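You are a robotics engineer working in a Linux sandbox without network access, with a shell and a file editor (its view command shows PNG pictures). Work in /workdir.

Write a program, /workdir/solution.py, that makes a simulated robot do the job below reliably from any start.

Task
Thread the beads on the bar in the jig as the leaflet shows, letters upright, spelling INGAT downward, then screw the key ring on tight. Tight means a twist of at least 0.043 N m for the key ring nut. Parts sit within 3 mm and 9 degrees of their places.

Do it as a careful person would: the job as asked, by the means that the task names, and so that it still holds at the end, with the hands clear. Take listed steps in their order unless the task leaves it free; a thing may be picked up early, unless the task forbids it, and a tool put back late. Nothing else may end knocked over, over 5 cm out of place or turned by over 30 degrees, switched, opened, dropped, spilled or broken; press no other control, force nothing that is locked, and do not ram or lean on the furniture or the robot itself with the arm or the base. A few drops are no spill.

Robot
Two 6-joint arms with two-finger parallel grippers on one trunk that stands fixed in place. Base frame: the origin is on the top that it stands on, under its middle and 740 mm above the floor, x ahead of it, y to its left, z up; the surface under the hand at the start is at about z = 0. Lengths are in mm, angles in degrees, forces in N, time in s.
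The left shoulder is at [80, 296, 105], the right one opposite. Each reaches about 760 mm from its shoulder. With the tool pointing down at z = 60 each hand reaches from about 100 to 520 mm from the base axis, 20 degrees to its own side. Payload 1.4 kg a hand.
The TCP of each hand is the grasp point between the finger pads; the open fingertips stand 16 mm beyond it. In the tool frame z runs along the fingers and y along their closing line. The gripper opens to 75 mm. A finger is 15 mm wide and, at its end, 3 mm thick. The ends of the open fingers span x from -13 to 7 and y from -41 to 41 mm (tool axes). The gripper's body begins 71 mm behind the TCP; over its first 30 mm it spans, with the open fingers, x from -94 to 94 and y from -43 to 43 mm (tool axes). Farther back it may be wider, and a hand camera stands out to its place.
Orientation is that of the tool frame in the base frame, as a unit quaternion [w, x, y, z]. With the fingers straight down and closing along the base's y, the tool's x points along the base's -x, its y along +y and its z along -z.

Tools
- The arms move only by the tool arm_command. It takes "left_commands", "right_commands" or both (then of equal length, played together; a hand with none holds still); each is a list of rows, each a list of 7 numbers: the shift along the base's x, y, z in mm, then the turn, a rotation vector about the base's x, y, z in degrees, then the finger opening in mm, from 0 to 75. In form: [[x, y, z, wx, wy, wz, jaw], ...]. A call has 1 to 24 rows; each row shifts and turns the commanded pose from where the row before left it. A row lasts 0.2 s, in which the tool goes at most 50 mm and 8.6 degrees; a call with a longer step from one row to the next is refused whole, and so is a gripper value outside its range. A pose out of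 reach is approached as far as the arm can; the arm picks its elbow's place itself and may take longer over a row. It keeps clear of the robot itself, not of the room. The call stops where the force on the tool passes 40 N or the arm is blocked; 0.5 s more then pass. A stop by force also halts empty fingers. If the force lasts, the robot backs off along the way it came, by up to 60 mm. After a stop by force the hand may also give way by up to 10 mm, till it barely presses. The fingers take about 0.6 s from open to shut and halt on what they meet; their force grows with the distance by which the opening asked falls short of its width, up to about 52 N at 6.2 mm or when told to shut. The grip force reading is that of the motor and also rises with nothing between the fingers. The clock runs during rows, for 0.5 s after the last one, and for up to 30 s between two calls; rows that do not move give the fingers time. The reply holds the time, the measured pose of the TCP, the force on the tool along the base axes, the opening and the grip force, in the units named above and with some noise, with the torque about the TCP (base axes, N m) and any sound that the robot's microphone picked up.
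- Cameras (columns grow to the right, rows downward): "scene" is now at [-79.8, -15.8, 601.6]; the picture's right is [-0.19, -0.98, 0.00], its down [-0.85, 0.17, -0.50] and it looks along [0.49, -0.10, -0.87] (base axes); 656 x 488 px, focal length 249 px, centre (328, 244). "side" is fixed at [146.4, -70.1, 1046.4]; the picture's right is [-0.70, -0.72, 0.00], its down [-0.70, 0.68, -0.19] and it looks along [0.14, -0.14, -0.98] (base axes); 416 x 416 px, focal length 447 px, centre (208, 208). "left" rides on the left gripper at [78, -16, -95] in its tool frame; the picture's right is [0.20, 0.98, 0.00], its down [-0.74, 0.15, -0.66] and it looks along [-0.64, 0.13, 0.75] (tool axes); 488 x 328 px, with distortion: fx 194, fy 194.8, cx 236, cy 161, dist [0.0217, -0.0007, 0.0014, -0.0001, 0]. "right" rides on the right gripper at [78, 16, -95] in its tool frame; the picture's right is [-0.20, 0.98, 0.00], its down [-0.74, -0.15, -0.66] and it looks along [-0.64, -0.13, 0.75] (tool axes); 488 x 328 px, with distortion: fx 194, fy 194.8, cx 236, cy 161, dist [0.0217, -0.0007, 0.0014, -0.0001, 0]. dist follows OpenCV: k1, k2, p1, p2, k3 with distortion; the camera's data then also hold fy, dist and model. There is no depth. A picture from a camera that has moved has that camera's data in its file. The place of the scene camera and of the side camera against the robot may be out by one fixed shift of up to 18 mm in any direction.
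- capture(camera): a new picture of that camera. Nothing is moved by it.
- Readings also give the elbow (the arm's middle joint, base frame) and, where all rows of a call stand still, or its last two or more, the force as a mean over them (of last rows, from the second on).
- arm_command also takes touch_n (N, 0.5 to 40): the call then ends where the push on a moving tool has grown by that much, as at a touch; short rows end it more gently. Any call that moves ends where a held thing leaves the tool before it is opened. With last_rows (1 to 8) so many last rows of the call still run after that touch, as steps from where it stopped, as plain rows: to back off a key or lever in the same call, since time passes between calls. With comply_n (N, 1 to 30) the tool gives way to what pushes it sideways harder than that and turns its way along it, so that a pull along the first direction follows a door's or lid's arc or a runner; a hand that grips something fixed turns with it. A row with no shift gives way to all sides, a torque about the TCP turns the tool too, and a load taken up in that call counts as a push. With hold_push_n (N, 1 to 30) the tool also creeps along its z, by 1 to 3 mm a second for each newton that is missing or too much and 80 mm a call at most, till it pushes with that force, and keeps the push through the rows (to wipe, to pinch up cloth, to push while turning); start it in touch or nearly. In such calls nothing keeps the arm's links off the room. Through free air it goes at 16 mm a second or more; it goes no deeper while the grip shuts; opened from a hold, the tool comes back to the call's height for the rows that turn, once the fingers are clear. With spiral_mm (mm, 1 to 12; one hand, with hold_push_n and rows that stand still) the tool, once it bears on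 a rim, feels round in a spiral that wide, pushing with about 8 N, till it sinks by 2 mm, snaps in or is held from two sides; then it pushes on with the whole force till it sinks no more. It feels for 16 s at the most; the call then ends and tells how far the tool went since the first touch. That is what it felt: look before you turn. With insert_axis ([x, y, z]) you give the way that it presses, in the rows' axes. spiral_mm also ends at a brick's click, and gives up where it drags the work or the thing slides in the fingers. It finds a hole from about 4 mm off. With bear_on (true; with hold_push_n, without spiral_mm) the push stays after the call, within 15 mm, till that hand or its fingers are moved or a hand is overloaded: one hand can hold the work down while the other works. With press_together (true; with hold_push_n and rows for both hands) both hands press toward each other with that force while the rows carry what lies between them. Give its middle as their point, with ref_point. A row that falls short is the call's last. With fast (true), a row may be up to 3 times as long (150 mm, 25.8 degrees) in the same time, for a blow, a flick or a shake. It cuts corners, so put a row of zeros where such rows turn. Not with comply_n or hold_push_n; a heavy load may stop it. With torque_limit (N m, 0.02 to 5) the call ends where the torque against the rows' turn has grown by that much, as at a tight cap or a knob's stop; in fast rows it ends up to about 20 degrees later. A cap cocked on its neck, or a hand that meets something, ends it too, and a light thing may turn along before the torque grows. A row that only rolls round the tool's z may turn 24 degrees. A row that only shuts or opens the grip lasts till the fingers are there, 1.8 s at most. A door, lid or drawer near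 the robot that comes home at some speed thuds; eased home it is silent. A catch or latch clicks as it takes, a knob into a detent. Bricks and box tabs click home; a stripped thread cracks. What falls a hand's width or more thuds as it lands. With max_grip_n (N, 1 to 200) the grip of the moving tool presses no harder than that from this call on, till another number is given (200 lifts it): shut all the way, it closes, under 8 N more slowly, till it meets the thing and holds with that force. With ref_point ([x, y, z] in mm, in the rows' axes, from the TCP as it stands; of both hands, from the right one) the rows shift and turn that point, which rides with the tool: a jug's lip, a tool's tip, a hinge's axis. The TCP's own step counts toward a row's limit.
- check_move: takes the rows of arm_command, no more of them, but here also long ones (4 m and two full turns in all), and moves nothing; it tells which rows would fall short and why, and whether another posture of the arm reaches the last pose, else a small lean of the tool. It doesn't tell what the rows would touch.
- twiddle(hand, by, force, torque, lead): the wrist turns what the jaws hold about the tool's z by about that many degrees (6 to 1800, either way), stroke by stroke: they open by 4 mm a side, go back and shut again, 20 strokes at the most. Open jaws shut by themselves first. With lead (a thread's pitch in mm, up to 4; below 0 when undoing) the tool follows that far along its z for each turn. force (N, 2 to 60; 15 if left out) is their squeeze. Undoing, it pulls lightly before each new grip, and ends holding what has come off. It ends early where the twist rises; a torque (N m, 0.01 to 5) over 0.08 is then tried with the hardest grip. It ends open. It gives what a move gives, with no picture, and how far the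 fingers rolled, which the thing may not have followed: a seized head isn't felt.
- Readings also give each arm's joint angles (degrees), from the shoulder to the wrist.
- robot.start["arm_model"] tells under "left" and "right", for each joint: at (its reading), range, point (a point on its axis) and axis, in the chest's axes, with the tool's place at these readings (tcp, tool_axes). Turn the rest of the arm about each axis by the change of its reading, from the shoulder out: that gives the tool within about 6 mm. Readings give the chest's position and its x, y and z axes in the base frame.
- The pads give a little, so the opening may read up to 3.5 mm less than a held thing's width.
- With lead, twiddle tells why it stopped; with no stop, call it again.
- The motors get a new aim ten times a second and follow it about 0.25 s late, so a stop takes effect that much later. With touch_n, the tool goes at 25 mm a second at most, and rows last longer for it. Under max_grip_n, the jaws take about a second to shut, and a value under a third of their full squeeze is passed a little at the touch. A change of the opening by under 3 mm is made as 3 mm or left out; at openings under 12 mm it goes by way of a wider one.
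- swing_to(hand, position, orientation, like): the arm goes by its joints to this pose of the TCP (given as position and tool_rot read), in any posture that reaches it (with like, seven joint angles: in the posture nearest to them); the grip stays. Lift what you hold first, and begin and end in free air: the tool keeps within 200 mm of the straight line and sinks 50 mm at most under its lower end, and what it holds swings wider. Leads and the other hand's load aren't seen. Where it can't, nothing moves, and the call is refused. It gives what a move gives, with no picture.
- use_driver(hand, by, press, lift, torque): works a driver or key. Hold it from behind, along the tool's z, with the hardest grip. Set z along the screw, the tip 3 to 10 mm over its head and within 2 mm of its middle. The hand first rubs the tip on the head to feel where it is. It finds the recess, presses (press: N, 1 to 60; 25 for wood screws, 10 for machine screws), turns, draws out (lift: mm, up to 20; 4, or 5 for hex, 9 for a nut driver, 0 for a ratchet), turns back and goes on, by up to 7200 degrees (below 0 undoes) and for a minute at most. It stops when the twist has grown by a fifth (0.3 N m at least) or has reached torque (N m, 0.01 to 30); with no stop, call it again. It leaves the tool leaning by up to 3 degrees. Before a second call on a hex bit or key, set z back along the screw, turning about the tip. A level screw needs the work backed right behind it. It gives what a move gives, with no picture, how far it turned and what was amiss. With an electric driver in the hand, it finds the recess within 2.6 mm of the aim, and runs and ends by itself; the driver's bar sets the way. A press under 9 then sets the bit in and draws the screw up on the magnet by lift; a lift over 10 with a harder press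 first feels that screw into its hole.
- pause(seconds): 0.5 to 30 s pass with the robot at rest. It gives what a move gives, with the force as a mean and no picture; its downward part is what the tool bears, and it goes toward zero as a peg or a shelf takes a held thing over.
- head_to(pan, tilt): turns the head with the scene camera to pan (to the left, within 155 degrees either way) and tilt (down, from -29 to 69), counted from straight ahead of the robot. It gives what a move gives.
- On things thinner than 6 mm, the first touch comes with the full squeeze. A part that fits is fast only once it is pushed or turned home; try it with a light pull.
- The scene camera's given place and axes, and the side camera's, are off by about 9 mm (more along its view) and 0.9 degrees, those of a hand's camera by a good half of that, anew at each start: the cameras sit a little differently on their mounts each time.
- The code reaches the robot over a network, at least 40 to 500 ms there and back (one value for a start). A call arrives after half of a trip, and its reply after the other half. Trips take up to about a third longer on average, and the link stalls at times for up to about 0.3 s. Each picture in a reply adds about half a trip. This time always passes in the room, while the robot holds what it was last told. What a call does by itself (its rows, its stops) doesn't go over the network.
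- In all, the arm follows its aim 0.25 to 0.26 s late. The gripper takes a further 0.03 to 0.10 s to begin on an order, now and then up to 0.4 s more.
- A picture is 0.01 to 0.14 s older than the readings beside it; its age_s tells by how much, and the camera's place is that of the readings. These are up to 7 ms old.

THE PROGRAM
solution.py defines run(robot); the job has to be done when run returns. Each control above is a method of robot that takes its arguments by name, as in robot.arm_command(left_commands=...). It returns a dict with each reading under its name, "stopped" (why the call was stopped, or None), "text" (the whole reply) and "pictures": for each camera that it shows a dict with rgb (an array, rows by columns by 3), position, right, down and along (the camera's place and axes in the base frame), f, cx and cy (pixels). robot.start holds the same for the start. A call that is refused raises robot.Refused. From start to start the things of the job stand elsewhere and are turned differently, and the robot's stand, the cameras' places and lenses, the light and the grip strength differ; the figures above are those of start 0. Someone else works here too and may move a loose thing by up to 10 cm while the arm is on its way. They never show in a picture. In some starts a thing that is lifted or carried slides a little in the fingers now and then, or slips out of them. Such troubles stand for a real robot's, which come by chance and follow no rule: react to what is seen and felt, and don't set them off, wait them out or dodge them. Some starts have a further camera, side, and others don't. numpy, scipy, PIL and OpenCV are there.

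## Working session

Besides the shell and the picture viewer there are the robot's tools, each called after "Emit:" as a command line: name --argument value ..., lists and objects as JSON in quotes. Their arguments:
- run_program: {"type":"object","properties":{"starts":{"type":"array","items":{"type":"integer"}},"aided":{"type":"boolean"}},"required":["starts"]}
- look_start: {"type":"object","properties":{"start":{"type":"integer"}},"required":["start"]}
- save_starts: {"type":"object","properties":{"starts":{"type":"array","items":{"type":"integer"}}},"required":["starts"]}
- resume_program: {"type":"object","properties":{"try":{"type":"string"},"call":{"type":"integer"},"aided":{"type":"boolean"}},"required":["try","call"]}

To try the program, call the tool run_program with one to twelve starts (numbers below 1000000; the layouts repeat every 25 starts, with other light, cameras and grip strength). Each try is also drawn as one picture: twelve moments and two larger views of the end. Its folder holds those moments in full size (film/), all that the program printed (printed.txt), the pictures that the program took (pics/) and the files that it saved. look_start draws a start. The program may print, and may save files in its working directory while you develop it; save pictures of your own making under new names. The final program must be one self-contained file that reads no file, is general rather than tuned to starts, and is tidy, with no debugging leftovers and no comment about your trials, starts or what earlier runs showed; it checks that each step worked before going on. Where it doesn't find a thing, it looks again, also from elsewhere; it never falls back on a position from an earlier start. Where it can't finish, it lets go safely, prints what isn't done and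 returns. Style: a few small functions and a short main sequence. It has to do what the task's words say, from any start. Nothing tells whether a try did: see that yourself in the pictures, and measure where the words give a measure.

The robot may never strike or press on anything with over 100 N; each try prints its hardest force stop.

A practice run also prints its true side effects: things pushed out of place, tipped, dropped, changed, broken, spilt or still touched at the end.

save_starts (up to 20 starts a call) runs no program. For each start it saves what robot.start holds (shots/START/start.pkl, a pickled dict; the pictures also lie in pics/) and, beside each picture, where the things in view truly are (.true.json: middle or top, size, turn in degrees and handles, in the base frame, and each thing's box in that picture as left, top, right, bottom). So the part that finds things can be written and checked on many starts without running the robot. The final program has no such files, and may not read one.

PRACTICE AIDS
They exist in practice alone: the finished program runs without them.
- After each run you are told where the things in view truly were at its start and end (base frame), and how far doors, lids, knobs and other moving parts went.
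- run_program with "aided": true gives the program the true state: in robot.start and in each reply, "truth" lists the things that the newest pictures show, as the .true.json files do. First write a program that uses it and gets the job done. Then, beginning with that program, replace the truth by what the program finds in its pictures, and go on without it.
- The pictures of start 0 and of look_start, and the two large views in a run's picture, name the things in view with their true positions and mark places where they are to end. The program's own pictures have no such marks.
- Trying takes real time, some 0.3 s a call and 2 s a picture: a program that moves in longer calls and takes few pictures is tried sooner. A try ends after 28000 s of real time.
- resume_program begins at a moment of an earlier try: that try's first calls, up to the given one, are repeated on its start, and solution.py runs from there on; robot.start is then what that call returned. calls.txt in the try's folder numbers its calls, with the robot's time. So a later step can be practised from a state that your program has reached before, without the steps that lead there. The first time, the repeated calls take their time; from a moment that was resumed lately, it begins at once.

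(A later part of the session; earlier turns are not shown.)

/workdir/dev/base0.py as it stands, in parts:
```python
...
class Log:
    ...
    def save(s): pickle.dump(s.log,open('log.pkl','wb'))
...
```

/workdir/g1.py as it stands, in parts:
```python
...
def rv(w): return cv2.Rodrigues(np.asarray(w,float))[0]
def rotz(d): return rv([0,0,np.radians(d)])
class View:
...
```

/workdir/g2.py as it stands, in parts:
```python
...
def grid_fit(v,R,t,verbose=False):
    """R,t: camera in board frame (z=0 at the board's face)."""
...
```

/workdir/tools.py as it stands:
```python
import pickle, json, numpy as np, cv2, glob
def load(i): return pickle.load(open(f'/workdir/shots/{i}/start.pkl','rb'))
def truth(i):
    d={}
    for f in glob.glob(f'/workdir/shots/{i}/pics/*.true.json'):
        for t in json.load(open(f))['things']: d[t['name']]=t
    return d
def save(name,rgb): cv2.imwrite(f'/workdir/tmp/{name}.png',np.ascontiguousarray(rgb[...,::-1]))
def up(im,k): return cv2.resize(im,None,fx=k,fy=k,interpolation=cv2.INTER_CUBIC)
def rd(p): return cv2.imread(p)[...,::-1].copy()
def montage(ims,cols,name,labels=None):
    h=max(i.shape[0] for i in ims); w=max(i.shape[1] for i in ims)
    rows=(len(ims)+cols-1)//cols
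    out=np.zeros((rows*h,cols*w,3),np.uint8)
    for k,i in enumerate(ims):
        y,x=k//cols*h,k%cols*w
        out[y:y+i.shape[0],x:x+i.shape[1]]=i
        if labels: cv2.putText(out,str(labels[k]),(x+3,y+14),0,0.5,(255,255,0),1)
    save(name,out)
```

View /workdir/tmp/a.png

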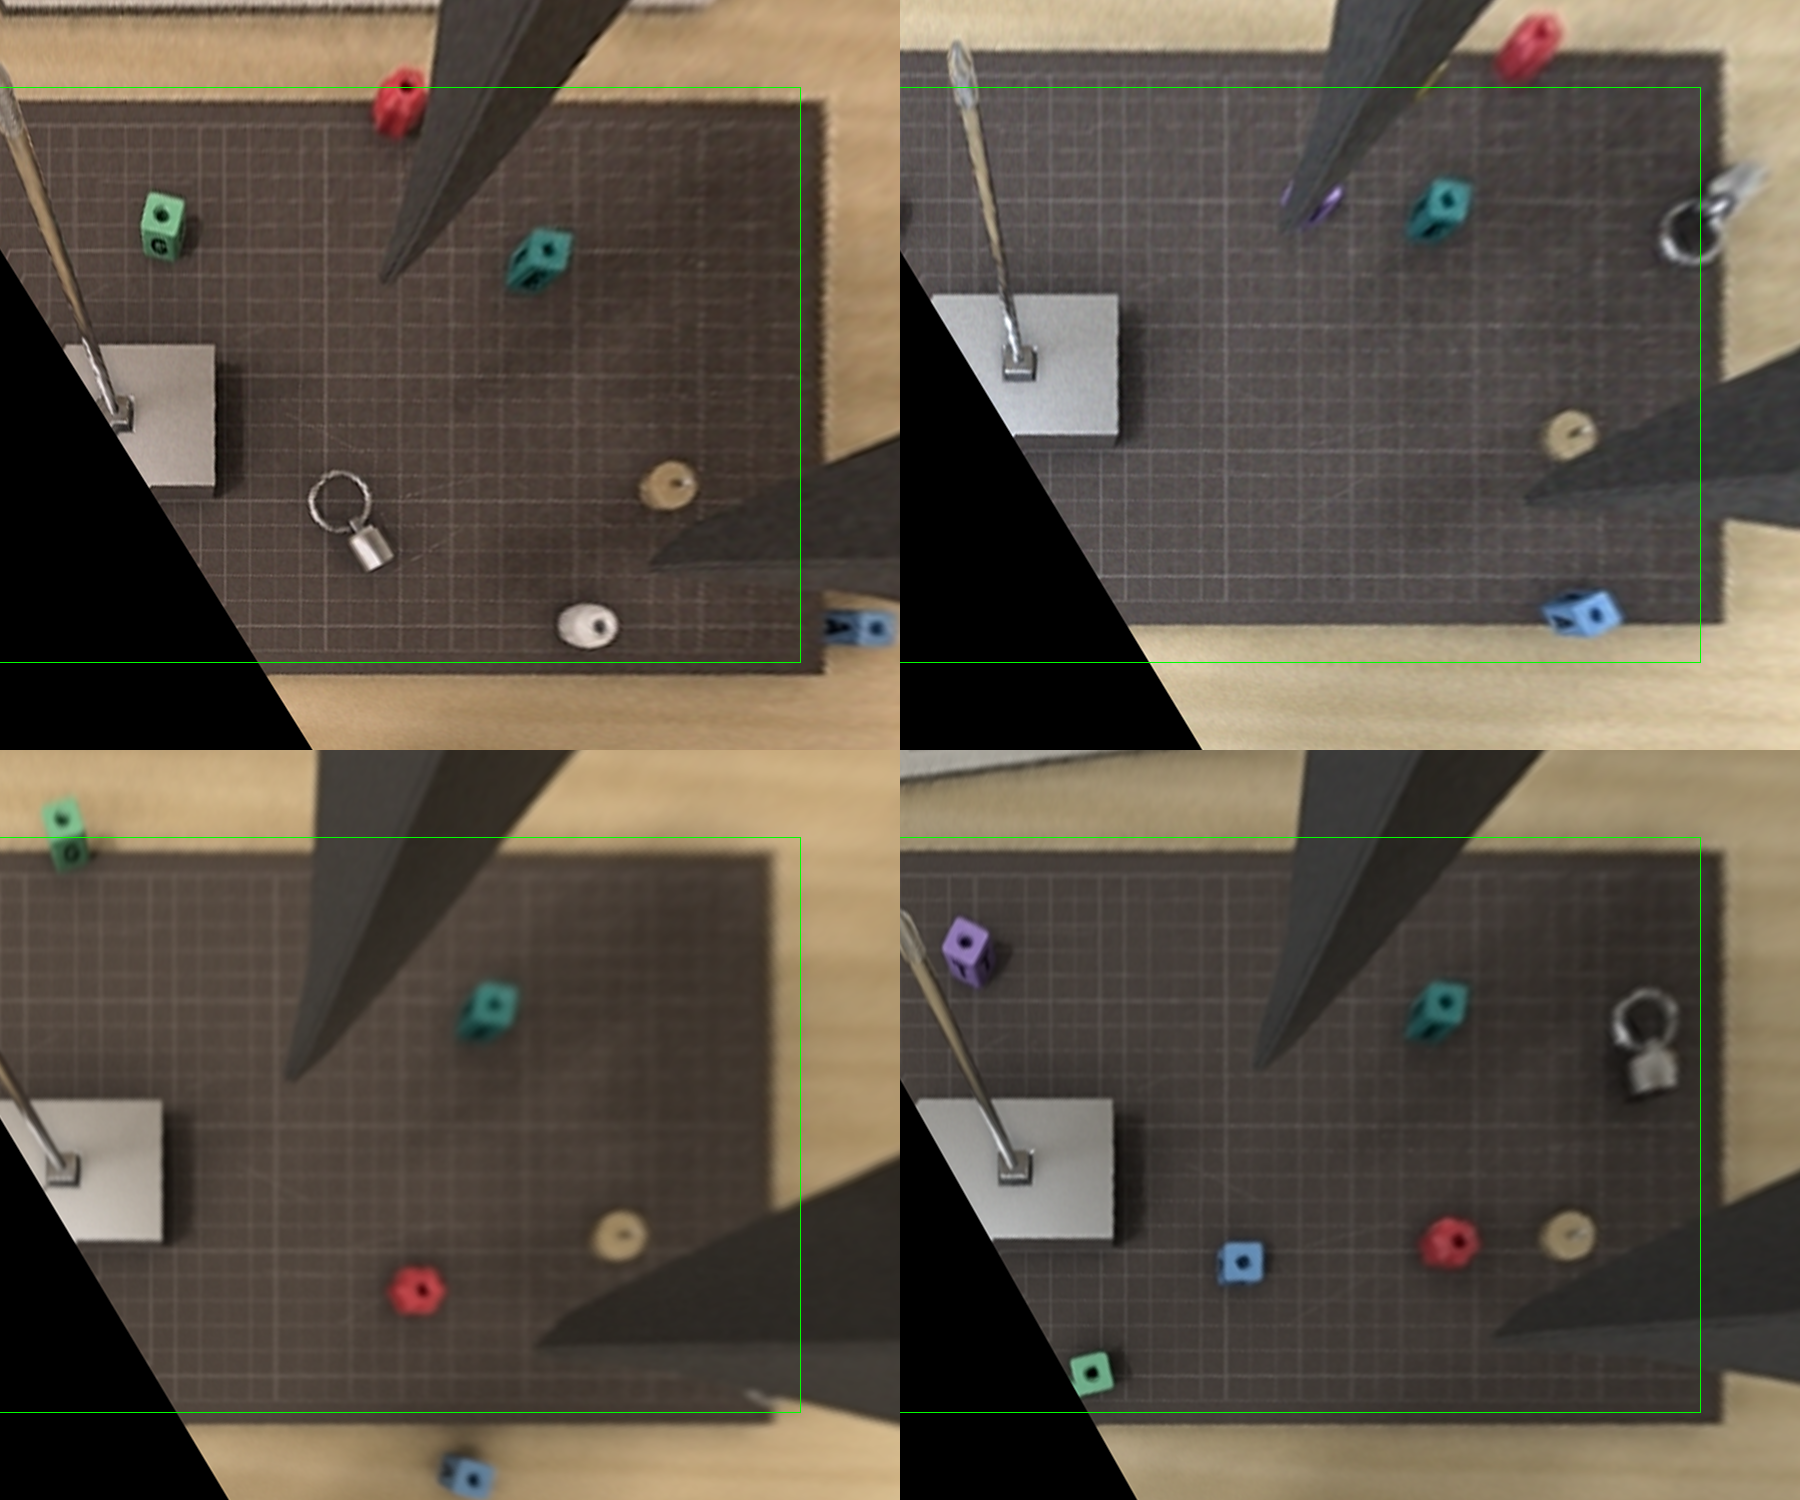

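```bash
cd /workdir; cat > g3.py <<'E'
from g2 import *
import sys
def sample(img,uv):
    uv=uv.astype(np.float32).reshape(-1,1,2)
    out=np.concatenate([cv2.remap(img,uv[i:i+30000],None,cv2.INTER_LINEAR,borderValue=np.nan) for i in range(0,len(uv),30000)])
    return out.ravel()
def outline(hx,hy,c,z,step):
    P=[];N=[]
    for s in (1,-1):
        for x in np.arange(-hx+3,hx,step): P.append([x,s*hy,z]);N.append([0,s,0])
        for y in np.arange(-hy+3,hy,step): P.append([s*hx,y,z]);N.append([s,0,0])
    return np.array(P)+[*c,0],np.array(N,float)
def cell(v,R,t,n=4):
    g=np.log(v.im.astype(np.float32).mean(2)+8)
    sh=np.array([[i*10,j*10,0] for i in range(-n,n+1) for j in range(-n,n+1)],float)
    def at(P):
        c=(P[None]-t-sh[:,None])@R
        uv=(c@v.K.T)[...,:2]/np.maximum(c[...,2:],1e-3)
        return sample(g,uv).reshape(len(sh),-1)
    P,N=outline(280,115,(0,0),0,5)
    e=np.fmax(at(P+3*N),at(P+3*N-[0,0,8]))-at(P-3*N)
    s=np.nansum(np.clip(e,0,0.6),1)
    P,N=outline(35,25,(0,-20),22,2.5)
    s+=np.nansum(np.clip(at(P-3*N)-at(P+3*N),0,0.6),1)
    o=np.argsort(-s)
    return t+sh[o[0]],s[o[0]]-s[o[1]]
def fix(v,Rb,tb):
    o=np.array([0,5,0.])
    R,t,sc=grid_fit(v,Rb.T@v.R,Rb.T@(v.t-tb)-o)
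    t,mg=cell(v,R,t+o)
    return Rb@R,Rb@t+tb,sc,mg
if __name__=='__main__':
  for run in ['005_start2','005_start7','005_start9']:
    L=pickle.load(open(f'runs/{run}/log.pkl','rb'))
    b=[t for t in L[0][2]['truth'] if t['name']=='bead board'][0]
    Rb=rotz(b['yaw']);tb=np.array([*b['centre'][:2],8]);out=[]
    last=L[0][2]
    for n,k,r in L:
        if 'right_position' in r: last=r
        if n=='capture':
            v=View(r['pictures']['right'])
            try: R,t,sc,mg=fix(v,Rb,tb)
            except Exception as e: print(e);continue
            out.append((last['right_joint angles'],v.R,v.t,R,t,sc,mg))
            if run=='005_start7': print(np.array(last['right_joint angles']),Rot.from_matrix(R@v.R.T).as_rotvec(degrees=True),t-v.t,round(sc,2),round(mg,1))
    pickle.dump(out,open(f'tmp/{run}.pkl','wb'))
E
time python3 g3.py
```

```text
[ 0.6 25.6  0.  73.8 81.5 89.1  0.8] [ 0.52 -3.64 -1.94] [-13.7    4.31   2.04] 0.21 29.1
[-4.1 25.4  0.  83.4 71.  89.4 -4. ] [ 0.37 -3.6  -1.85] [-13.22   4.32   2.17] 0.16 27.9
[-4.1 25.5  0.  83.1 71.1 89.4 -4. ] [ 0.3  -3.64 -1.92] [-13.41   4.65   2.09] 0.16 28.5
[-4.2 26.3  0.  81.9 71.2 89.4 -4. ] [ 0.33 -3.65 -1.92] [-13.42   4.31   1.9 ] 0.16 29.0
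[-4.2 26.3  0.  81.9 71.2 89.4 -4. ] [ 0.4  -3.72 -1.84] [-13.37   4.02   1.55] 0.16 28.4
[-4.2 26.2  0.  82.  71.1 89.4 -4. ] [ 0.37 -3.68 -1.86] [-13.11   4.1    1.81] 0.16 28.2
[-4.2 26.2  0.  83.1 71.  89.5 -4. ] [ 0.4  -3.71 -1.86] [-13.42   3.96   1.64] 0.16 27.5
[-4.2 25.9  0.  84.3 70.9 89.5 -4. ] [ 0.31 -3.64 -1.91] [-13.36   4.29   2.11] 0.15 29.3
[-4.2 26.   0.  84.2 71.  89.5 -4. ] [ 0.25 -3.66 -1.96] [-13.51   4.42   2.17] 0.16 28.8
[-4.3 26.1  0.  83.  71.1 89.5 -4. ] [ 0.31 -3.74 -1.89] [-13.4    4.22   1.78] 0.16 29.0
[-4.1 26.1  0.  83.  71.1 89.5 -4. ] [ 0.28 -3.7  -2.03] [-13.58   3.91   2.05] 0.16 28.5
[-4.  26.1  0.  82.9 71.1 89.5 -4. ] [ 0.35 -3.74 -2.19] [-13.57   2.65   1.66] 0.16 28.5
[-3.5 26.1  0.  82.8 71.1 89.5 -3.5] [ 0.36 -3.74 -2.14] [-13.81   2.6    1.79] 0.16 28.6
[-3.4 26.1  0.  82.8 71.1 89.5 -3.5] [ 0.33 -3.64 -2.14] [-13.51   2.76   2.07] 0.17 28.4
[-3.7 26.1  0.  82.7 71.1 89.5 -3.5] [ 0.35 -3.68 -1.94] [-13.54   4.37   1.88] 0.17 27.7
[-3.9 26.1  0.  82.7 71.1 89.5 -3.8] [ 0.39 -3.68 -1.84] [-13.28   4.35   1.81] 0.17 28.1
[-4.4 26.1  0.  82.6 71.1 89.5 -4.3] [ 0.35 -3.79 -1.93] [-13.56   4.44   1.63] 0.17 28.2
[-4.2 26.2  0.  82.5 71.2 89.5 -4.3] [ 0.39 -3.77 -2.05] [-13.43   3.05   1.45] 0.16 28.5
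[-4.1 26.2  0.  82.4 71.2 89.5 -4.1] [ 0.36 -3.74 -2.14] [-13.58   2.41   1.65] 0.16 28.7
[-4.1 26.2  0.  82.2 71.3 89.5 -4. ] [ 0.31 -3.78 -2.2 ] [-13.39   2.87   1.75] 0.16 29.0
[-4.1 26.2  0.  81.2 72.3 89.5 -4. ] [ 0.35 -3.79 -2.18] [-13.54   2.72   1.54] 0.17 28.5
[-4.  26.3  0.  80.4 73.1 89.5 -4. ] [ 0.37 -3.75 -2.1 ] [-13.09   2.46   1.58] 0.18 28.8
[-4.  26.3  0.  80.4 73.2 89.5 -4. ] [ 0.38 -3.74 -2.14] [-13.24   2.57   1.51] 0.17 28.4
[-4.  26.2  0.  80.4 73.1 89.5 -4. ] [ 0.33 -3.73 -2.15] [-13.36   2.76   1.84] 0.17 29.0
[-3.9 26.3  0.  80.5 72.5 89.5 -3.9] [ 0.36 -3.69 -2.14] [-13.52   2.79   1.95] 0.17 29.2
[-3.9 26.3  0.  81.7 71.3 89.5 -3.9] [ 0.39 -3.64 -2.12] [-13.16   2.57   2.23] 0.17 29.2
[-3.9 26.3  0.  81.7 71.4 89.5 -3.9] [ 0.38 -3.72 -2.12] [-13.31   2.57   2.  ] 0.16 28.6
[-3.8 26.3  0.  81.5 72.2 89.5 -3.9] [ 0.36 -3.75 -2.15] [-13.26   2.78   1.66] 0.17 27.9
[ -0.2  24.7   0.   90.7  66.2  89.6 -43.6] [ 1.68 -3.91 -1.96] [-16.07  -6.75   0.37] 0.12 39.1
[  2.   17.9   0.   99.6  64.1  89.5 -86.4] [ 0.81 -4.32 -2.62] [-15.9   -8.32   3.54] 0.1 15.9
[-8.8 24.7  0.  89.4 65.6 89.6 34.7] [ 1.61 -6.24 -0.98] [-15.53   1.4    3.54] 0.07 7.1
[-11.8  19.4   0.   97.8  64.2  89.6  76.5] [-0.53 -3.46 -1.82] [-0.24  4.59 10.45] 0.12 16.0
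[ -5.4  12.    0.  109.6  30.   88.3  -3.2] [ 0.91 -3.5  -1.87] [-13.56   2.47   2.8 ] 0.13 22.5
[-4.2 47.7  0.  53.5 85.9 89.7 -3.8] [ 0.06 -4.02 -2.28] [-13.51   2.78   0.27] 0.13 17.1
[-15.8  35.1   0.   79.7  64.   59.7 -11.5] [-0.03 -2.56 -1.64] [-13.99  -1.56   3.13] 0.12 13.0
[  7.6  28.1   0.   86.5  56.2 119.1   2. ] [ 1.51 -4.53 -1.65] [-13.71   5.98  -2.46] 0.11 21.2
[-3.9 25.6  0.  92.  33.  89.  -3.2] [ 0.91 -3.44 -1.49] [-13.74   4.64   2.54] 0.11 17.6
[ -5.1   1.2   0.  100.6  46.   87.9  -4.4] [ 1.01 -3.61 -1.27] [-14.     3.93   2.9 ] 0.27 23.3
[-20.5 -16.3   0.  108.3  71.5  58.8 -59.5] [ 7.19 -6.15 -0.01] [-12.31 -26.47 -26.57] 0.06 5.7
[ 11.1 -11.8   0.  106.1  56.1  69.9 -29. ] [ 2.51 -2.38 -0.59] [-15.98 -10.42   3.83] 0.21 11.8
[ 21.8 -13.7   0.  107.2  51.4 101.7  17.1] [-1.59 -6.57 -1.95] [-17.81  19.6  -24.49] 0.14 0.6
[  8.4 -18.4   0.  111.2  46.9  65.7 -26.3] [ 1.35 -4.31  1.51] [-17.07 -15.9  -12.5 ] 0.05 0.2
[ 52.1 -22.9   0.  114.8  52.1  93.4   5.2] [ 3.94 -5.44 -1.65] [-36.71   3.18 -12.67] 0.1 12.1
[ 51.4  -0.9   0.  114.2  54.3  92.    5.9] [ 2.74 -1.96 -1.89] [-20.53   4.58   0.67] 0.16 37.2
[ 51.4   1.2   0.  120.9  46.5  92.    6. ] [ 2.87 -1.86 -1.69] [-19.77   3.03   1.  ] 0.12 34.3
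[ 66.2  -0.7   0.  121.5  50.1  93.2  20.5] [ 0.74 -4.27 -1.51] [-18.3   12.78 -12.19] 0.02 0.5
[ 68.1  -0.7   0.  121.   51.   85.1 -29.6] [ 2.75 -0.71 -2.12] [-15.81  -3.93   0.92] 0.09 18.8
[ 69.4  -0.7   0.  120.8  56.8  80.5 -68.7] [ 2.52 -0.69 -2.2 ] [-8.83 -4.72  2.82] 0.12 19.4
[ 68.6 -19.3   0.  137.7  31.6  93.5   6.7] [ 3.97 -2.51 -1.69] [-37.68 -12.74  -5.54] 0.07 0.7
[ 52.9 -22.9   0.  115.   51.8  93.9   6.5] [ 3.51 -4.9  -1.72] [-36.27   6.97 -10.39] 0.1 11.1
real	0m14.769s
user	0m28.614s
sys	0m0.346s
```

```bash
cd /workdir; python3 -c "
from tools import *
L=pickle.load(open('runs/005_start7/log.pkl','rb'))
c=[r['pictures']['right']['rgb'] for n,k,r in L if n=='capture']
idx=[30,31,38,40,41,42,45,46,48]
montage([c[i] for i in idx],3,'a',idx)
"
```

```text
(no output)
```

View /workdir/tmp/a.png

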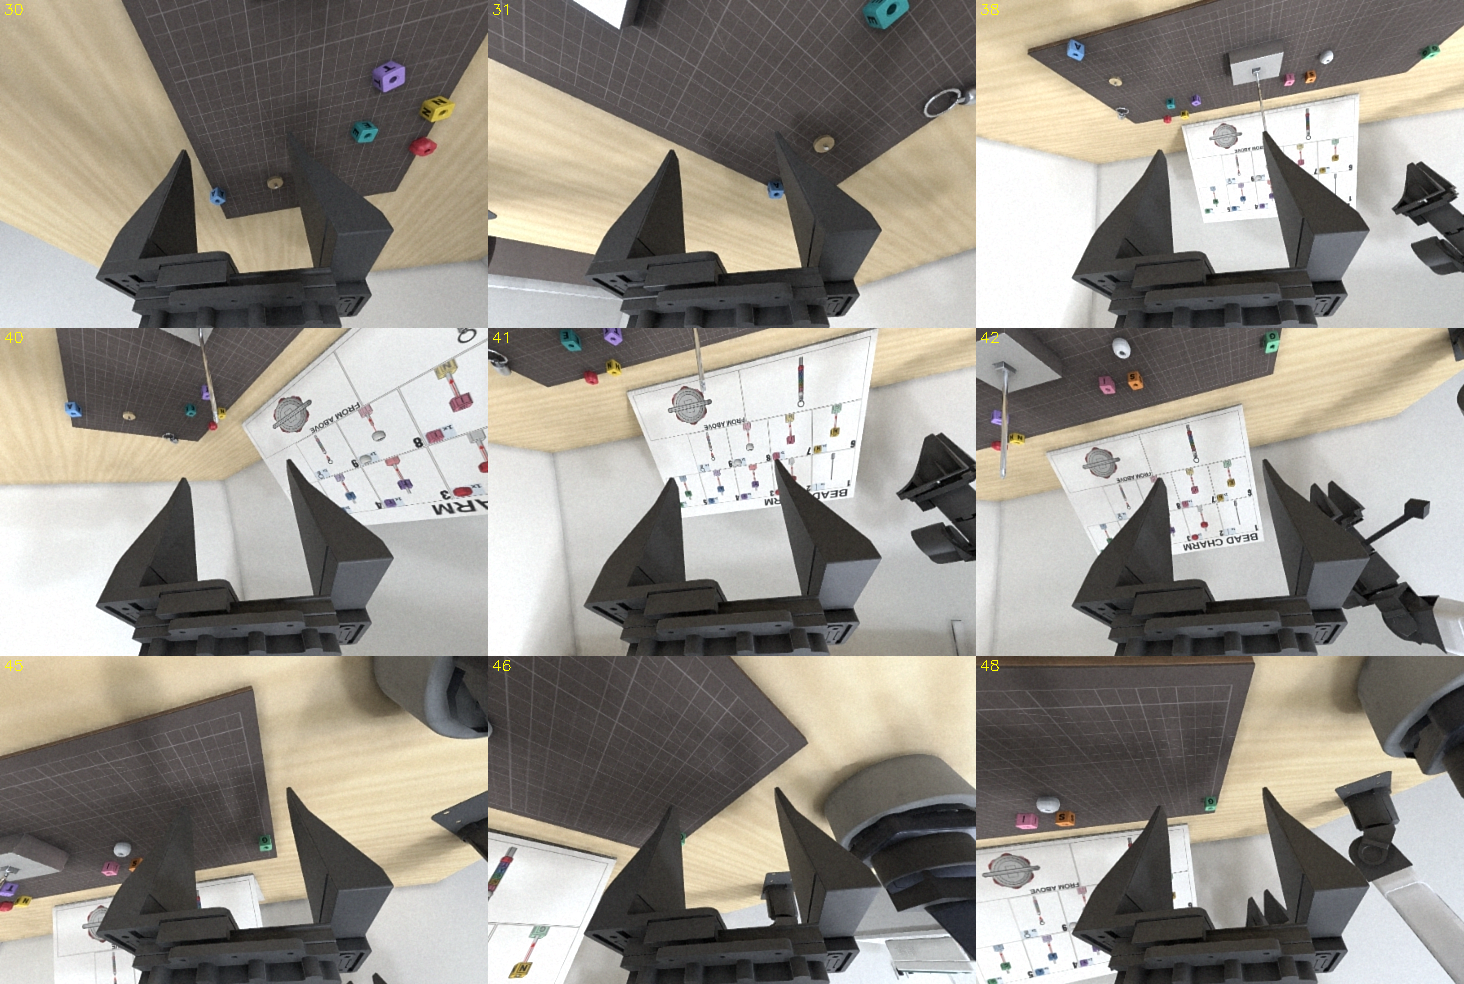

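```bash
cd /workdir; cat > g4.py <<'E'
from g3 import *
def ridge_points(v):
    g=np.log(v.im.astype(np.float32).mean(2)+8)
    s=cv2.GaussianBlur(g,(0,0),1.1)
    D=lambda a,b:cv2.Sobel(s,-1,a,b,ksize=3,scale=1/8 if a+b==1 else 1/4)
    gx,gy,xx,yy,xy=D(1,0),D(0,1),D(2,0),D(0,2),D(1,1)
    rad=np.hypot((xx-yy)/2,xy); lam=(xx+yy)/2-rad
    ang=np.arctan2(-2*xy,yy-xx)/2
    nx,ny=np.cos(ang),np.sin(ang)
    off=-(gx*nx+gy*ny)/np.minimum(lam,-1e-6)
    sm=cv2.medianBlur(g,5);k=np.ones((7,7),np.uint8)
    flat=(cv2.dilate(sm,k)-cv2.erode(sm,k))<0.35
    ok=flat&(abs(off)<0.55)&(lam<-0.005)&(rad>-0.3*lam)
    ok[:3]=ok[-3:]=False;ok[:,:3]=ok[:,-3:]=False
    y,x=np.nonzero(ok)
    uv=np.c_[x+(off*nx)[ok],y+(off*ny)[ok]]
    return uv,np.c_[nx[ok],ny[ok]],-lam[ok],sm[ok],sm
def grid_fit(v,R,t,verbose=False):
    uv,n2,st,lev,sm=ridge_points(v)
    rays=np.c_[uv,np.ones(len(uv))]@np.linalg.inv(v.K).T
    d=rays@R.T; s=-t[2]/d[:,2]; P=t+d*s[:,None]
    ok=(s>0)&(abs(P[:,0])<290)&(abs(P[:,1])<130)&(s*s/t[2]/v.K[0,0]<3)
    if ok.sum()<100: return R,t,0
    wood=np.percentile(sm,85)
    ok&=lev<min(np.median(lev[ok])+0.4,wood-0.3) if wood-np.median(lev[ok])>0.6 else lev<np.median(lev[ok])+0.4
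    ok&=uv[:,1]<255
    rays,n2,st=rays[ok],n2[ok],st[ok]
    w0=np.minimum(st/np.percentile(st,75),1)**2
    n=np.c_[n2,-(n2*rays[:,:2]).sum(1)]
    R0=R
    for sc in (0.25,0.18,0.12,0.12,0.1,0.1):
        N=n@R.T; k=(abs(N[:,1])<abs(N[:,0])).astype(int); ax=np.eye(3)[k]
        res=(N*ax).sum(1); J=np.cross(N,ax); w=w0/(1+(res/sc)**2)**2
        R=rv(-np.linalg.solve((J.T*w)@J+np.eye(3),(J.T*w)@res))@R
    keep=abs(res)<0.25; rays,w0,k=rays[keep],w0[keep],1-k[keep]
    i=np.arange(len(k)); W=2*np.pi/10
    hs=t[2]*np.exp(np.arange(-0.25,0.25,0.005))
    def search(R):
        d=rays@R.T; u=-d[i,k]/d[:,2]
        S=[]
        for a in (0,1):
            b=np.round(u[k==a]/0.004).astype(int); lo=b.min()
            h=np.bincount(b-lo,w0[k==a])
            S.append(np.exp(1j*W*np.outer(hs,(np.arange(len(h))+lo)*0.004))@h)
        S=np.array(S);j=np.abs(S).sum(0).argmax()
        xy=-np.angle(S[:,j])/W
        return np.abs(S[:,j]).sum(),R,np.r_[t[:2]+(xy-t[:2]+5)%10-5,hs[j]]
    R1=R
    _,R,t=max((search(Q) for Q in (R,R0)),key=lambda c:c[0])
    for sc in (3,3,2.5,2,2,1.5,1.5,1,1,0.8,0.8,0.6,0.6,0.6):
        d=rays@R.T; rel=-d*t[2]/d[:,2:]; P=rel+t
        res=(P[i,k]+5)%10-5
        gr=np.eye(3)[k];gr[:,2]=-d[i,k]/d[:,2]
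        J=np.c_[np.cross(rel,gr),gr]
        w=w0/(1+(res/sc)**2)**2
        H=(J.T*w)@J
        dx=-np.linalg.solve(H+1e-6*np.eye(6),(J.T*w)@res)*(1.5 if sc>1 else 1)
        R=rv(dx[:3])@R;t=t+dx[3:]
    score=min(np.average(np.cos(W*res[k==a]),weights=w0[k==a]) for a in (0,1))
    if verbose: print('n',len(k),'score',np.round(score,2),'sd',np.sqrt(np.diag(np.linalg.inv(H)))*[57,57,57,1,1,1],'manh err',Rot.from_matrix(R@R1.T).as_rotvec(degrees=True))
    return R,t,score
def fix(v,Rb,tb,vb=False):
    o=np.array([0,5,0.])
    R,t,sc=grid_fit(v,Rb.T@v.R,Rb.T@(v.t-tb)-o,vb)
    t,mg=cell(v,R,t+o)
    return Rb@R,Rb@t+tb,sc,mg
if __name__=='__main__':
  for run in ['005_start2','005_start7','005_start9']:
    L=pickle.load(open(f'runs/{run}/log.pkl','rb'))
    b=[t for t in L[0][2]['truth'] if t['name']=='bead board'][0]
    Rb=rotz(b['yaw']);tb=np.array([*b['centre'][:2],8]);out=[]
    last=L[0][2];Q=[]
    for n,k,r in L:
        if 'right_position' in r: last=r;Q.append(r['right_joint angles'])
        if n=='capture':
            v=View(r['pictures']['right'])
            show=run=='005_start7' and len(out)>26
            try: R,t,sc,mg=fix(v,Rb,tb,show)
            except Exception as e: print(e);continue
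            out.append((list(Q),v.R,v.t,R,t,sc,mg))
            if show: print('      ',len(out)-1,Rot.from_matrix(R@v.R.T).as_rotvec(degrees=True),t-v.t,round(mg,1))
    print(np.array([o[5] for o in out]))
    pickle.dump(out,open(f'tmp/{run}.pkl','wb'))
E
time python3 g4.py
```

```text
Unable to allocate 5.22 GiB for an array with shape (100, 7002298) and data type float64
[0.95 0.94 0.95 0.94 0.95 0.94 0.95 0.94 0.94 0.94 0.94 0.94 0.94 0.94 0.94 0.94 0.95 0.94 0.93 0.95 0.95 0.95 0.94 0.94 0.94 0.95 0.95 0.95 0.92
 0.9  0.95 0.94 0.95 0.95 0.93 0.95 0.94 0.94 0.33 0.94 0.14 0.94 0.94 0.92 0.92 0.95 0.95 0.88 0.94]
n 6114 score 0.53 sd [0.07 0.06 0.03 0.2  0.17 0.3 ] manh err [-0.24 -0.49  0.45]
       27 [ 2.56 -5.06 -2.15] [-16.83  -3.57  -1.94] 13.7
n 7173 score 0.82 sd [0.05 0.03 0.02 0.12 0.12 0.12] manh err [ 4.33  3.67 -0.51]
       28 [ 0.34 -3.08 -2.24] [-14.45  -2.57   3.13] 39.2
n 7505 score 0.15 sd [0.05 0.03 0.02 0.14 0.14 0.2 ] manh err [ 0.45 -0.54 -0.02]
       29 [ 4.12  0.09 -2.3 ] [ -5.94 -19.67  14.12] 13.9
n 7690 score 0.93 sd [0.04 0.04 0.02 0.1  0.11 0.1 ] manh err [ 3.   -5.89 -1.16]
       30 [-0.12 -3.75 -1.73] [-7.28  6.74  4.79] 14.7
n 8392 score 0.41 sd [0.1  0.05 0.03 0.15 0.3  0.13] manh err [-1.56 -0.28  0.42]
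       31 [-4.12 -6.57 -2.01] [-7.04 13.4   1.88] 2.8
n 5889 score 0.91 sd [0.04 0.03 0.03 0.1  0.09 0.11] manh err [-0.98 -0.7   0.45]
       32 [ 0.98 -3.51 -1.77] [-13.54   2.12   2.78] 22.4
n 8366 score 0.93 sd [0.04 0.03 0.02 0.12 0.11 0.1 ] manh err [-3.45  0.15  0.96]
       33 [ 0.08 -4.11 -2.29] [-13.76   2.79   0.06] 17.2
n 6935 score 0.9 sd [0.04 0.03 0.02 0.11 0.08 0.14] manh err [-1.75 -2.34  0.8 ]
       34 [-0.24 -2.55 -1.67] [-14.27  -1.01   3.67] 13.1
n 6735 score 0.93 sd [0.03 0.04 0.03 0.11 0.09 0.11] manh err [1.88 4.5  0.59]
       35 [ 1.49 -4.36 -1.66] [-13.31   6.06  -2.06] 21.2
n 6153 score 0.14 sd [0.06 0.08 0.05 0.2  0.16 0.17] manh err [-4.56 -0.64  1.75]
       36 [ 1.38 -0.6   0.6 ] [-8.24 -3.01  9.74] 3.6
n 2753 score 0.93 sd [0.07 0.07 0.06 0.32 0.34 0.32] manh err [-0.42 -1.81  0.75]
       37 [ 0.99 -3.61 -1.31] [-14.09   4.27   3.04] 23.3
n 3701 score 0.88 sd [0.06 0.03 0.03 0.22 0.2  0.28] manh err [-0.64  0.86 -1.08]
       38 [ 0.03 -2.73 -1.44] [-15.22  -7.66   2.15] 60.0
n 3255 score 0.23 sd [0.12 0.04 0.06 0.37 0.47 0.45] manh err [5.15 2.43 1.33]
       39 [ 1.55 -2.63 -0.46] [-15.82  -7.51   1.38] 9.6
n 2785 score 0.9 sd [0.07 0.07 0.05 0.31 0.38 0.37] manh err [-1.05  4.21  1.36]
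       40 [ 2.65 -3.22 -1.18] [-16.35   7.32   3.16] 34.0
n 941 score 0.45 sd [0.16 0.25 0.3  1.87 1.47 1.57] manh err [8.6  2.2  0.32]
       41 [-0.68 -2.65 -3.08] [-29.62  20.73   8.37] 5.5
n 2592 score 0.04 sd [0.12 0.06 0.07 0.43 0.47 0.51] manh err [1.18 0.82 0.91]
       42 [ 2.9  -2.94  0.29] [-25.58  -1.39  -6.16] 17.9
n 7446 score 0.3 sd [0.09 0.06 0.04 0.24 0.28 0.24] manh err [-0.71 -0.29 -1.18]
       43 [-3.95 -1.19 -2.63] [-34.85  21.86  12.88] 0.5
n 8373 score 0.29 sd [0.07 0.05 0.04 0.18 0.15 0.16] manh err [ 1.5   0.52 -1.02]
       44 [-1.11 -2.75 -2.51] [-44.27  18.08   6.61] 0.6
n 4459 score 0.89 sd [0.05 0.04 0.03 0.14 0.14 0.19] manh err [ 2.08  1.62 -1.09]
       45 [ 3.01 -0.9  -1.91] [-20.91   3.78   1.44] 35.1
n 6455 score 0.91 sd [0.04 0.05 0.03 0.15 0.07 0.13] manh err [-0.29 -2.3   0.27]
       46 [ 2.7  -0.75 -2.17] [-15.8   -3.41   0.63] 18.9
n 5935 score 0.94 sd [0.04 0.07 0.03 0.17 0.12 0.12] manh err [-1.32  4.43 -0.65]
       47 [ 2.39 -0.85 -2.27] [-9.26 -4.32  2.91] 19.3
n 5126 score 0.81 sd [0.05 0.04 0.04 0.14 0.11 0.16] manh err [-3.37  0.06 -0.97]
       48 [ 3.16 -0.1  -1.44] [-20.61   0.59   1.66] 17.8
n 2656 score 0.38 sd [0.1  0.05 0.07 0.45 0.37 0.46] manh err [ 0.19  0.78 -1.07]
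       49 [ 4.06 -3.12 -0.84] [-28.34   1.63  -5.95] 8.2
[0.07 0.5  0.54 0.5  0.49 0.49 0.49 0.51 0.53 0.52 0.51 0.5  0.56 0.51 0.54 0.47 0.51 0.5  0.5  0.5  0.5  0.5  0.48 0.44 0.5  0.49 0.54 0.53 0.82
 0.15 0.93 0.41 0.91 0.93 0.9  0.93 0.14 0.93 0.88 0.23 0.9  0.45 0.04 0.3  0.29 0.89 0.91 0.94 0.81 0.38]
[0.97 0.46 0.97 0.43 0.98 0.98 0.97 0.49 0.49 0.97 0.97 0.97 0.98 0.98 0.98 0.98 0.97 0.97 0.44 0.97 0.97 0.97 0.97 0.98 0.45 0.98 0.98 0.97 0.96
 0.72 0.97 0.96 0.97 0.98 0.96 0.98 0.5  0.97 0.93 0.28 0.55 0.34 0.28 0.51 0.96 0.95 0.96 0.95 0.91 0.93]
real	0m7.036s
user	0m11.600s
sys	0m0.803s
```

```bash
cd /workdir; cat > g5.py <<'E'
from g4 import ridge_points,cell
from g3 import *
def grid_fit(v,R0,t0,verbose=False):
    uv,n2,st,lev,sm=ridge_points(v)
    rays=np.c_[uv,np.ones(len(uv))]@np.linalg.inv(v.K).T
    d=rays@R0.T; s=-t0[2]/d[:,2]; P=t0+d*s[:,None]
    N=np.c_[n2,-(n2*rays[:,:2]).sum(1)]@R0.T
    slant=np.arctan2(abs(N[:,1]),abs(N[:,0]))
    ok=(s>0)&(abs(P[:,0])<290)&(abs(P[:,1])<130)&(s*s/t0[2]/v.K[0,0]<3)&(abs(slant-np.pi/4)>0.35)&(uv[:,1]<255)
    if ok.sum()<200: return R0,t0,0
    ok&=lev<np.percentile(lev[ok],30)+0.5
    ok&=st>=np.sort(st[ok])[-3000:][0]
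    rays,P0,st,k=rays[ok],P[ok,:2],st[ok],(slant[ok]>np.pi/4).astype(int)
    w0=np.minimum(st/np.percentile(st,75),1)**2
    i=np.arange(len(k))
    def step(R,t,w,sc,line=None):
        d=rays@R.T; rel=-d*t[2]/d[:,2:]; u=(rel+t)[i,k]
        res=(u+5)%10-5 if line is None else u-line
        gr=np.eye(3)[k];gr[:,2]=-d[i,k]/d[:,2]
        J=np.c_[np.cross(rel,gr),gr]
        w=w/(1+(res/sc)**2)**2
        H=(J.T*w)@J+np.diag([100,100,100,1e-3,1e-3,1e-3])
        dx=-np.linalg.solve(H,(J.T*w)@res)
        return rv(dx[:3])@R,t+dx[3:],res,H
    cand=P0[::max(1,len(P0)//60)]
    near=np.linalg.norm(P0[None]-cand[:,None],axis=2)<30
    dens=np.minimum(near@(w0*k),near@(w0*(1-k)))
    f=np.stack(np.meshgrid(*[np.linspace(-0.024,0.024,17)]*2),-1).reshape(-1,2)
    best=(0,R0,t0,np.eye(6))
    for tr in range(4):
        j=dens.argmax(); c=cand[j]; dens[np.linalg.norm(cand-c,axis=1)<30]=-1
        dist=np.linalg.norm(P0-c,axis=1); line=np.zeros(len(k));w=w0*(dist<30)
        for a in (0,1):
            m=(k==a)&(dist<30); F=f+np.eye(2)[a]/10
            S=np.exp(2j*np.pi*F@(P0[m]-c).T)@w0[m]; b=abs(S).argmax()
            L=(P0[m]-c)@F[b]-np.angle(S[b])/2/np.pi
            line[m]=10*(np.round(L)+np.round(c[a]/10)); w[m]*=abs(L-np.round(L))<0.2
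        R,t=R0,t0
        for sc in (100,100,2): R,t,res,H=step(R,t,w,sc,line)
        for r in (35,45,60,80,110,150,220,600,600):
            for sc in (1.5,0.8): R,t,res,H=step(R,t,w0*(dist<r),sc)
        score=min(np.sum((w0*np.cos(res*np.pi/5))[k==a])/(w0[k==a].sum()+10) for a in (0,1))
        if score>best[0]: best=(score,R,t,H)
        if score>0.8: break
    score,R,t,H=best
    if verbose: print('n',len(k),'tries',tr,'score',np.round(score,2),'sd',np.sqrt(np.diag(np.linalg.inv(H)))*[57,57,57,1,1,1])
    t=t-np.r_[np.round((t-t0)[:2]/10)*10,0]
    return R,t,score
def fix(v,Rb,tb,vb=False):
    o=np.array([0,5,0.])
    R,t,sc=grid_fit(v,Rb.T@v.R,Rb.T@(v.t-tb)-o,vb)
    t,mg=cell(v,R,t+o)
    return Rb@R,Rb@t+tb,sc,mg
if __name__=='__main__':
  for run in ['005_start2','005_start7','005_start9']:
    L=pickle.load(open(f'runs/{run}/log.pkl','rb'))
    b=[t for t in L[0][2]['truth'] if t['name']=='bead board'][0]
    Rb=rotz(b['yaw']);tb=np.array([*b['centre'][:2],8]);out=[]
    last=L[0][2];Q=[]
    for n,k,r in L:
        if 'right_position' in r: last=r;Q.append(r['right_joint angles'])
        if n=='capture':
            v=View(r['pictures']['right'])
            show=run=='005_start7' and len(out)>100
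            R,t,sc,mg=fix(v,Rb,tb,show)
            out.append((list(Q),v.R,v.t,R,t,sc,mg))
    print(np.array([o[5] for o in out]))
    pickle.dump(out,open(f'tmp/{run}.pkl','wb'))
E
time python3 g5.py
cat > f1.py <<'E'
from g1 import *
AX=np.array([[0,0,1],[0,1,0],[0,1,0],[0,1,0],[-1,0,0],[0,0,-1.]])
PT=np.array([[60,-300,64],[80,-300,105],[80,-300,369],[325,-300,429],[325,-300,355],[325,-300,355.]])
Q0=np.array([0,0,90,90,90,0.]);TCP=np.array([281,-300,188.75])
def fk(q):
    R=np.eye(3);t=np.zeros(3);ax=[];pt=[]
    for a,p,x in zip(AX,PT,np.radians(q-Q0)):
        ax.append(R@a);pt.append(R@p+t)
        r=rv(a*x);t=t+R@(p-r@p);R=R@r
    return R@np.diag([-1,1,-1.]),R@TCP+t,np.array(ax),np.array(pt)
def grav(q):
    R,t,ax,pt=fk(q)
    com=[(pt[1]+pt[2])/2,(pt[2]+pt[3])/2,pt[4],pt[4]+R[:,2]*70]; mass=[1.3,1.0,0.7,0.8];first=[1,2,3,5]
    return np.array([sum(m*np.cross(c-pt[j],[0,0,-9.81e-3])@ax[j] for c,m,f in zip(com,mass,first) if f>=j) for j in range(6)])
if __name__=='__main__':
  for run in ['005_start2','005_start7','005_start9']:
    D=[o for o in pickle.load(open(f'tmp/{run}.pkl','rb')) if o[5]>0.8]
    six=lambda q:np.delete(np.array(q),2,-1)
    qs=[six(o[0][-1]) for o in D]; G=[grav(q) for q in qs]
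    def slack(Q,b):
        Q=six(Q);x=Q[0].copy()
        for q in Q: x=np.clip(x,q-b,q+b)
        return x-Q[-1]
    SL=[slack(o[0],0.15)/0.15 for o in D]
    for mode in ['mount','off','off+grav','off+grav+bl','off+grav+bl+base']:
        def res(x):
            out=[]
            for o,q,g,sl in zip(D,qs,G,SL):
                R0,t0=fk(q)[:2]; Rm=R0.T@o[1];tm=R0.T@(o[2]-t0)
                dq=x[6:12]*('off' in mode)+x[12:18]*g*('grav' in mode)+x[18:24]*sl*('bl' in mode)
                R,t=fk(q+dq)[:2]
                Rc=R@rv(np.radians(x[:3]))@Rm;tc=t+R@(tm+x[3:6])
                if 'base' in mode:
                    B=rv(np.radians(x[24:27]));Rc=B@Rc;tc=B@(tc-PT[0])+PT[0]+x[27:30]
                out.append(np.r_[Rot.from_matrix(o[3]@Rc.T).as_rotvec(degrees=True)*3,o[4]-tc])
            return np.r_[np.ravel(out),x*np.r_[[1]*3,[.05]*3,[.1]*6,[.1]*6,[.3]*6,[.3]*3,[.1]*3]]
        s=least_squares(res,np.zeros(30),loss='soft_l1');e=s.fun[:-30].reshape(-1,6)/[3,3,3,1,1,1]
        print(run,mode,'rms',np.sqrt((e[27:]**2).mean(0)))
        if mode.endswith(('bl','base')): print('   ',*s.x.reshape(5,6),sep='\n    ')
E
python3 f1.py
```

```text
[0.96 0.97 0.97 0.97 0.96 0.97 0.97 0.97 0.96 0.97 0.96 0.96 0.95 0.96 0.96 0.96 0.96 0.96 0.96 0.97 0.97 0.96 0.96 0.96 0.96 0.97 0.97 0.97 0.97
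 0.97 0.96 0.95 0.95 0.97 0.96 0.96 0.96 0.93 0.9  0.91 0.91 0.85 0.93 0.97 0.92 0.94 0.98 0.95 0.91 0.92]
[0.95 0.96 0.96 0.96 0.96 0.96 0.95 0.96 0.96 0.95 0.96 0.96 0.95 0.95 0.96 0.96 0.96 0.94 0.96 0.96 0.95 0.95 0.95 0.95 0.95 0.96 0.97 0.95 0.94
 0.96 0.96 0.98 0.96 0.97 0.97 0.97 0.96 0.91 0.88 0.89 0.89 0.86 0.88 0.95 0.95 0.93 0.96 0.96 0.85 0.87]
[0.96 0.97 0.97 0.97 0.97 0.97 0.97 0.97 0.97 0.97 0.97 0.97 0.98 0.97 0.97 0.97 0.96 0.97 0.97 0.97 0.97 0.96 0.96 0.96 0.96 0.97 0.97 0.97 0.96
 0.97 0.96 0.94 0.96 0.96 0.97 0.97 0.96 0.96 0.92 0.92 0.93 0.94 0.92 0.95 0.95 0.95 0.94 0.94 0.93 0.93]
005_start2 mount rms [1.48 1.55 0.57 8.88 9.41 5.63]
005_start2 off rms [0.42 0.44 0.24 8.16 9.4  6.34]
005_start2 off+grav rms [0.41 0.45 0.24 7.65 9.85 1.81]
005_start2 off+grav+bl rms [0.42 0.4  0.17 7.67 9.98 1.78]
   
    [ 0.24 -0.17 -0.29  1.92  5.56  7.31]
    [-0.51 -2.79 13.48 -3.96 -0.07  0.77]
    [ 0.    0.1  -2.22  2.52  0.61  0.  ]
    [0.1  0.02 0.07 0.05 0.1  0.03]
    [0. 0. 0. 0. 0. 0.]
005_start2 off+grav+bl+base rms [0.15 0.13 0.13 5.85 6.51 0.36]
   
    [ 0.32 -0.06  0.   -4.05  3.57  8.82]
    [ 0.03  0.37  0.56 -3.23  0.06  1.01]
    [ 0.    0.04 -0.12  0.36  0.78  0.  ]
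    [0.14 0.01 0.02 0.07 0.09 0.06]
    [  0.17  -0.94   0.   -13.38  -0.18   0.42]
005_start7 mount rms [1.49 1.47 0.57 6.89 6.29 5.57]
005_start7 off rms [0.37 0.23 0.24 5.66 6.35 6.22]
005_start7 off+grav rms [0.32 0.25 0.24 5.5  7.04 1.96]
005_start7 off+grav+bl rms [0.31 0.24 0.17 5.57 7.27 1.92]
   
    [-0.18 -0.26  0.24 13.11  3.94 -7.33]
    [-0.68 -2.82 13.48 -3.9  -0.37  1.12]
    [-0.    0.08 -2.21  2.65  0.89  0.  ]
    [0.13 0.01 0.06 0.03 0.04 0.02]
    [0. 0. 0. 0. 0. 0.]
005_start7 off+grav+bl+base rms [0.12 0.11 0.1  0.27 0.4  0.37]
   
    [-0.08 -0.26  0.04  7.97  1.58 -6.51]
    [-0.01 -0.04  0.47 -3.11 -0.55  2.02]
    [-0.    0.04 -0.11  0.38  0.71  0.  ]
    [0.15 0.01 0.02 0.04 0.11 0.04]
    [ -0.24  -0.56  -0.   -13.53  -3.08   0.28]
005_start9 mount rms [ 2.23  2.04  0.73  7.26 12.94  8.8 ]
005_start9 off rms [ 0.67  0.23  0.2   6.6  12.87  9.93]
005_start9 off+grav rms [ 0.38  0.6   0.21  7.2  13.68  2.8 ]
005_start9 off+grav+bl rms [ 0.32  0.64  0.17  7.07 13.4   2.76]
   
    [  0.02  -0.44  -0.22 -15.65  -3.24  -0.6 ]
    [  0.31   4.45 -15.46   4.91   0.79   2.73]
    [-0.   -0.24  2.62 -2.24 -1.3   0.  ]
    [ 0.24  0.04 -0.08  0.07  0.29  0.13]
    [0. 0. 0. 0. 0. 0.]
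005_start9 off+grav+bl+base rms [0.13 0.13 0.12 0.46 0.41 0.61]
   
    [ 0.05 -0.71  0.04 -5.78 -0.9   2.34]
    [0.11 0.1  1.21 4.82 0.34 2.31]
    [ 0.    0.05 -0.14  0.71  1.05 -0.  ]
    [ 0.19  0.05 -0.05  0.01  0.1   0.08]
    [-0.28 -0.75  0.01 22.56 -2.34 -2.39]
real	0m5.778s
user	0m11.127s
sys	0m0.108s
```

```bash
cd /workdir; python3 -c "import matplotlib; print(matplotlib.__version__)"; cat > f2.py <<'E'
from f1 import *
def ik(R,p,by=-300):
    W=p-44*R[:,0]-166.25*R[:,2]-[60,by,105]
    q1=np.arctan2(W[1],W[0]); M=rv([0,0,-q1])@R@np.diag([-1,1,-1.])
    phi=np.arctan2(M[0,2],M[2,2]); a=np.arcsin(M[1,2]); q6=np.arctan2(-M[1,0],M[1,1])
    r=np.hypot(W[0],W[1])-20+74*np.sin(phi); z=W[2]+74*np.cos(phi)
    L1,L2=264,np.hypot(245,60)
    e=np.arccos((r*r+z*z-L1**2-L2**2)/(2*L1*L2)); q2=np.arctan2(r,z)-np.arctan2(L2*np.sin(e),L1+L2*np.cos(e)); q3=e+np.arctan2(60,245)
    return np.degrees([q1,q2,q3,phi-q2-q3+np.pi,a+np.pi/2,q6])
def R_of(q): return Rot.from_quat([q[1],q[2],q[3],q[0]]).as_matrix()
if __name__=='__main__':
  W=1500;img=np.full((1200,W,3),255,np.uint8)
  for run,col in zip(['005_start2','005_start7','005_start9'],[(255,0,0),(0,160,0),(0,0,255)]):
    L=pickle.load(open(f'runs/{run}/log.pkl','rb'))
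    p=np.array(L[0][2]['right_position']);R=R_of(L[0][2]['right_tool_rot'])
    print(ik(R,p),L[0][2]['right_joint angles'])
    E=[];Q=[]
    for n,k,r in L:
        if n!='arm_command': continue
        if 'out of reach' in r['text']: break
        for row in k['right_commands']: p=p+row[:3];R=rv(np.radians(row[3:6]))@R
        q=ik(R_of(r['right_tool_rot']),np.array(r['right_position']))
        E.append(ik(R,p)-q);Q.append(q)
    E=np.array(E);Q=np.array(Q)
    print(E.min(0),E.max(0))
    for j in range(6):
        cv2.line(img,(0,100+200*j),(W,100+200*j),(0,0,0),1)
        cv2.polylines(img,[np.c_[np.arange(len(E))*18+10,100+200*j-E[:,j]*60].astype(np.int32)],False,col,1)
        if run.endswith('2'): cv2.polylines(img,[np.c_[np.arange(len(E))*18+10,100+200*j-np.clip(Q[:,j]-Q[20,j],-3,3)*30].astype(np.int32)],False,(255,160,160),2)
  save('a',img)
E
python3 f2.py
```

```text
[ 0.62 25.54 73.77 81.37 89.3   0.96] [0.6, 25.6, 0.0, 73.7, 81.4, 89.3, 0.9]
[-0.55 -1.98 -1.3  -2.18 -0.88 -1.18] [0.53 0.95 1.3  0.97 0.57 1.37]
[ 0.63 25.71 73.68 81.63 89.18  0.85] [0.6, 25.6, 0.0, 73.8, 81.5, 89.1, 0.8]
[-0.61 -1.7  -2.03 -1.19 -0.75 -1.47] [0.66 1.66 0.99 0.94 0.6  1.26]
[ 0.6  25.33 73.66 81.46 89.31  0.94] [0.6, 25.3, 0.0, 73.7, 81.4, 89.3, 0.9]
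[-0.6  -1.96 -1.48 -1.51 -0.71 -1.44] [0.58 1.31 1.3  1.1  0.6  1.44]Traceback (most recent call last):
  File "<string>", line 1, in <module>
    import matplotlib; print(matplotlib.__version__)
    ^^^^^^^^^^^^^^^^^
ModuleNotFoundError: No module named 'matplotlib'
```

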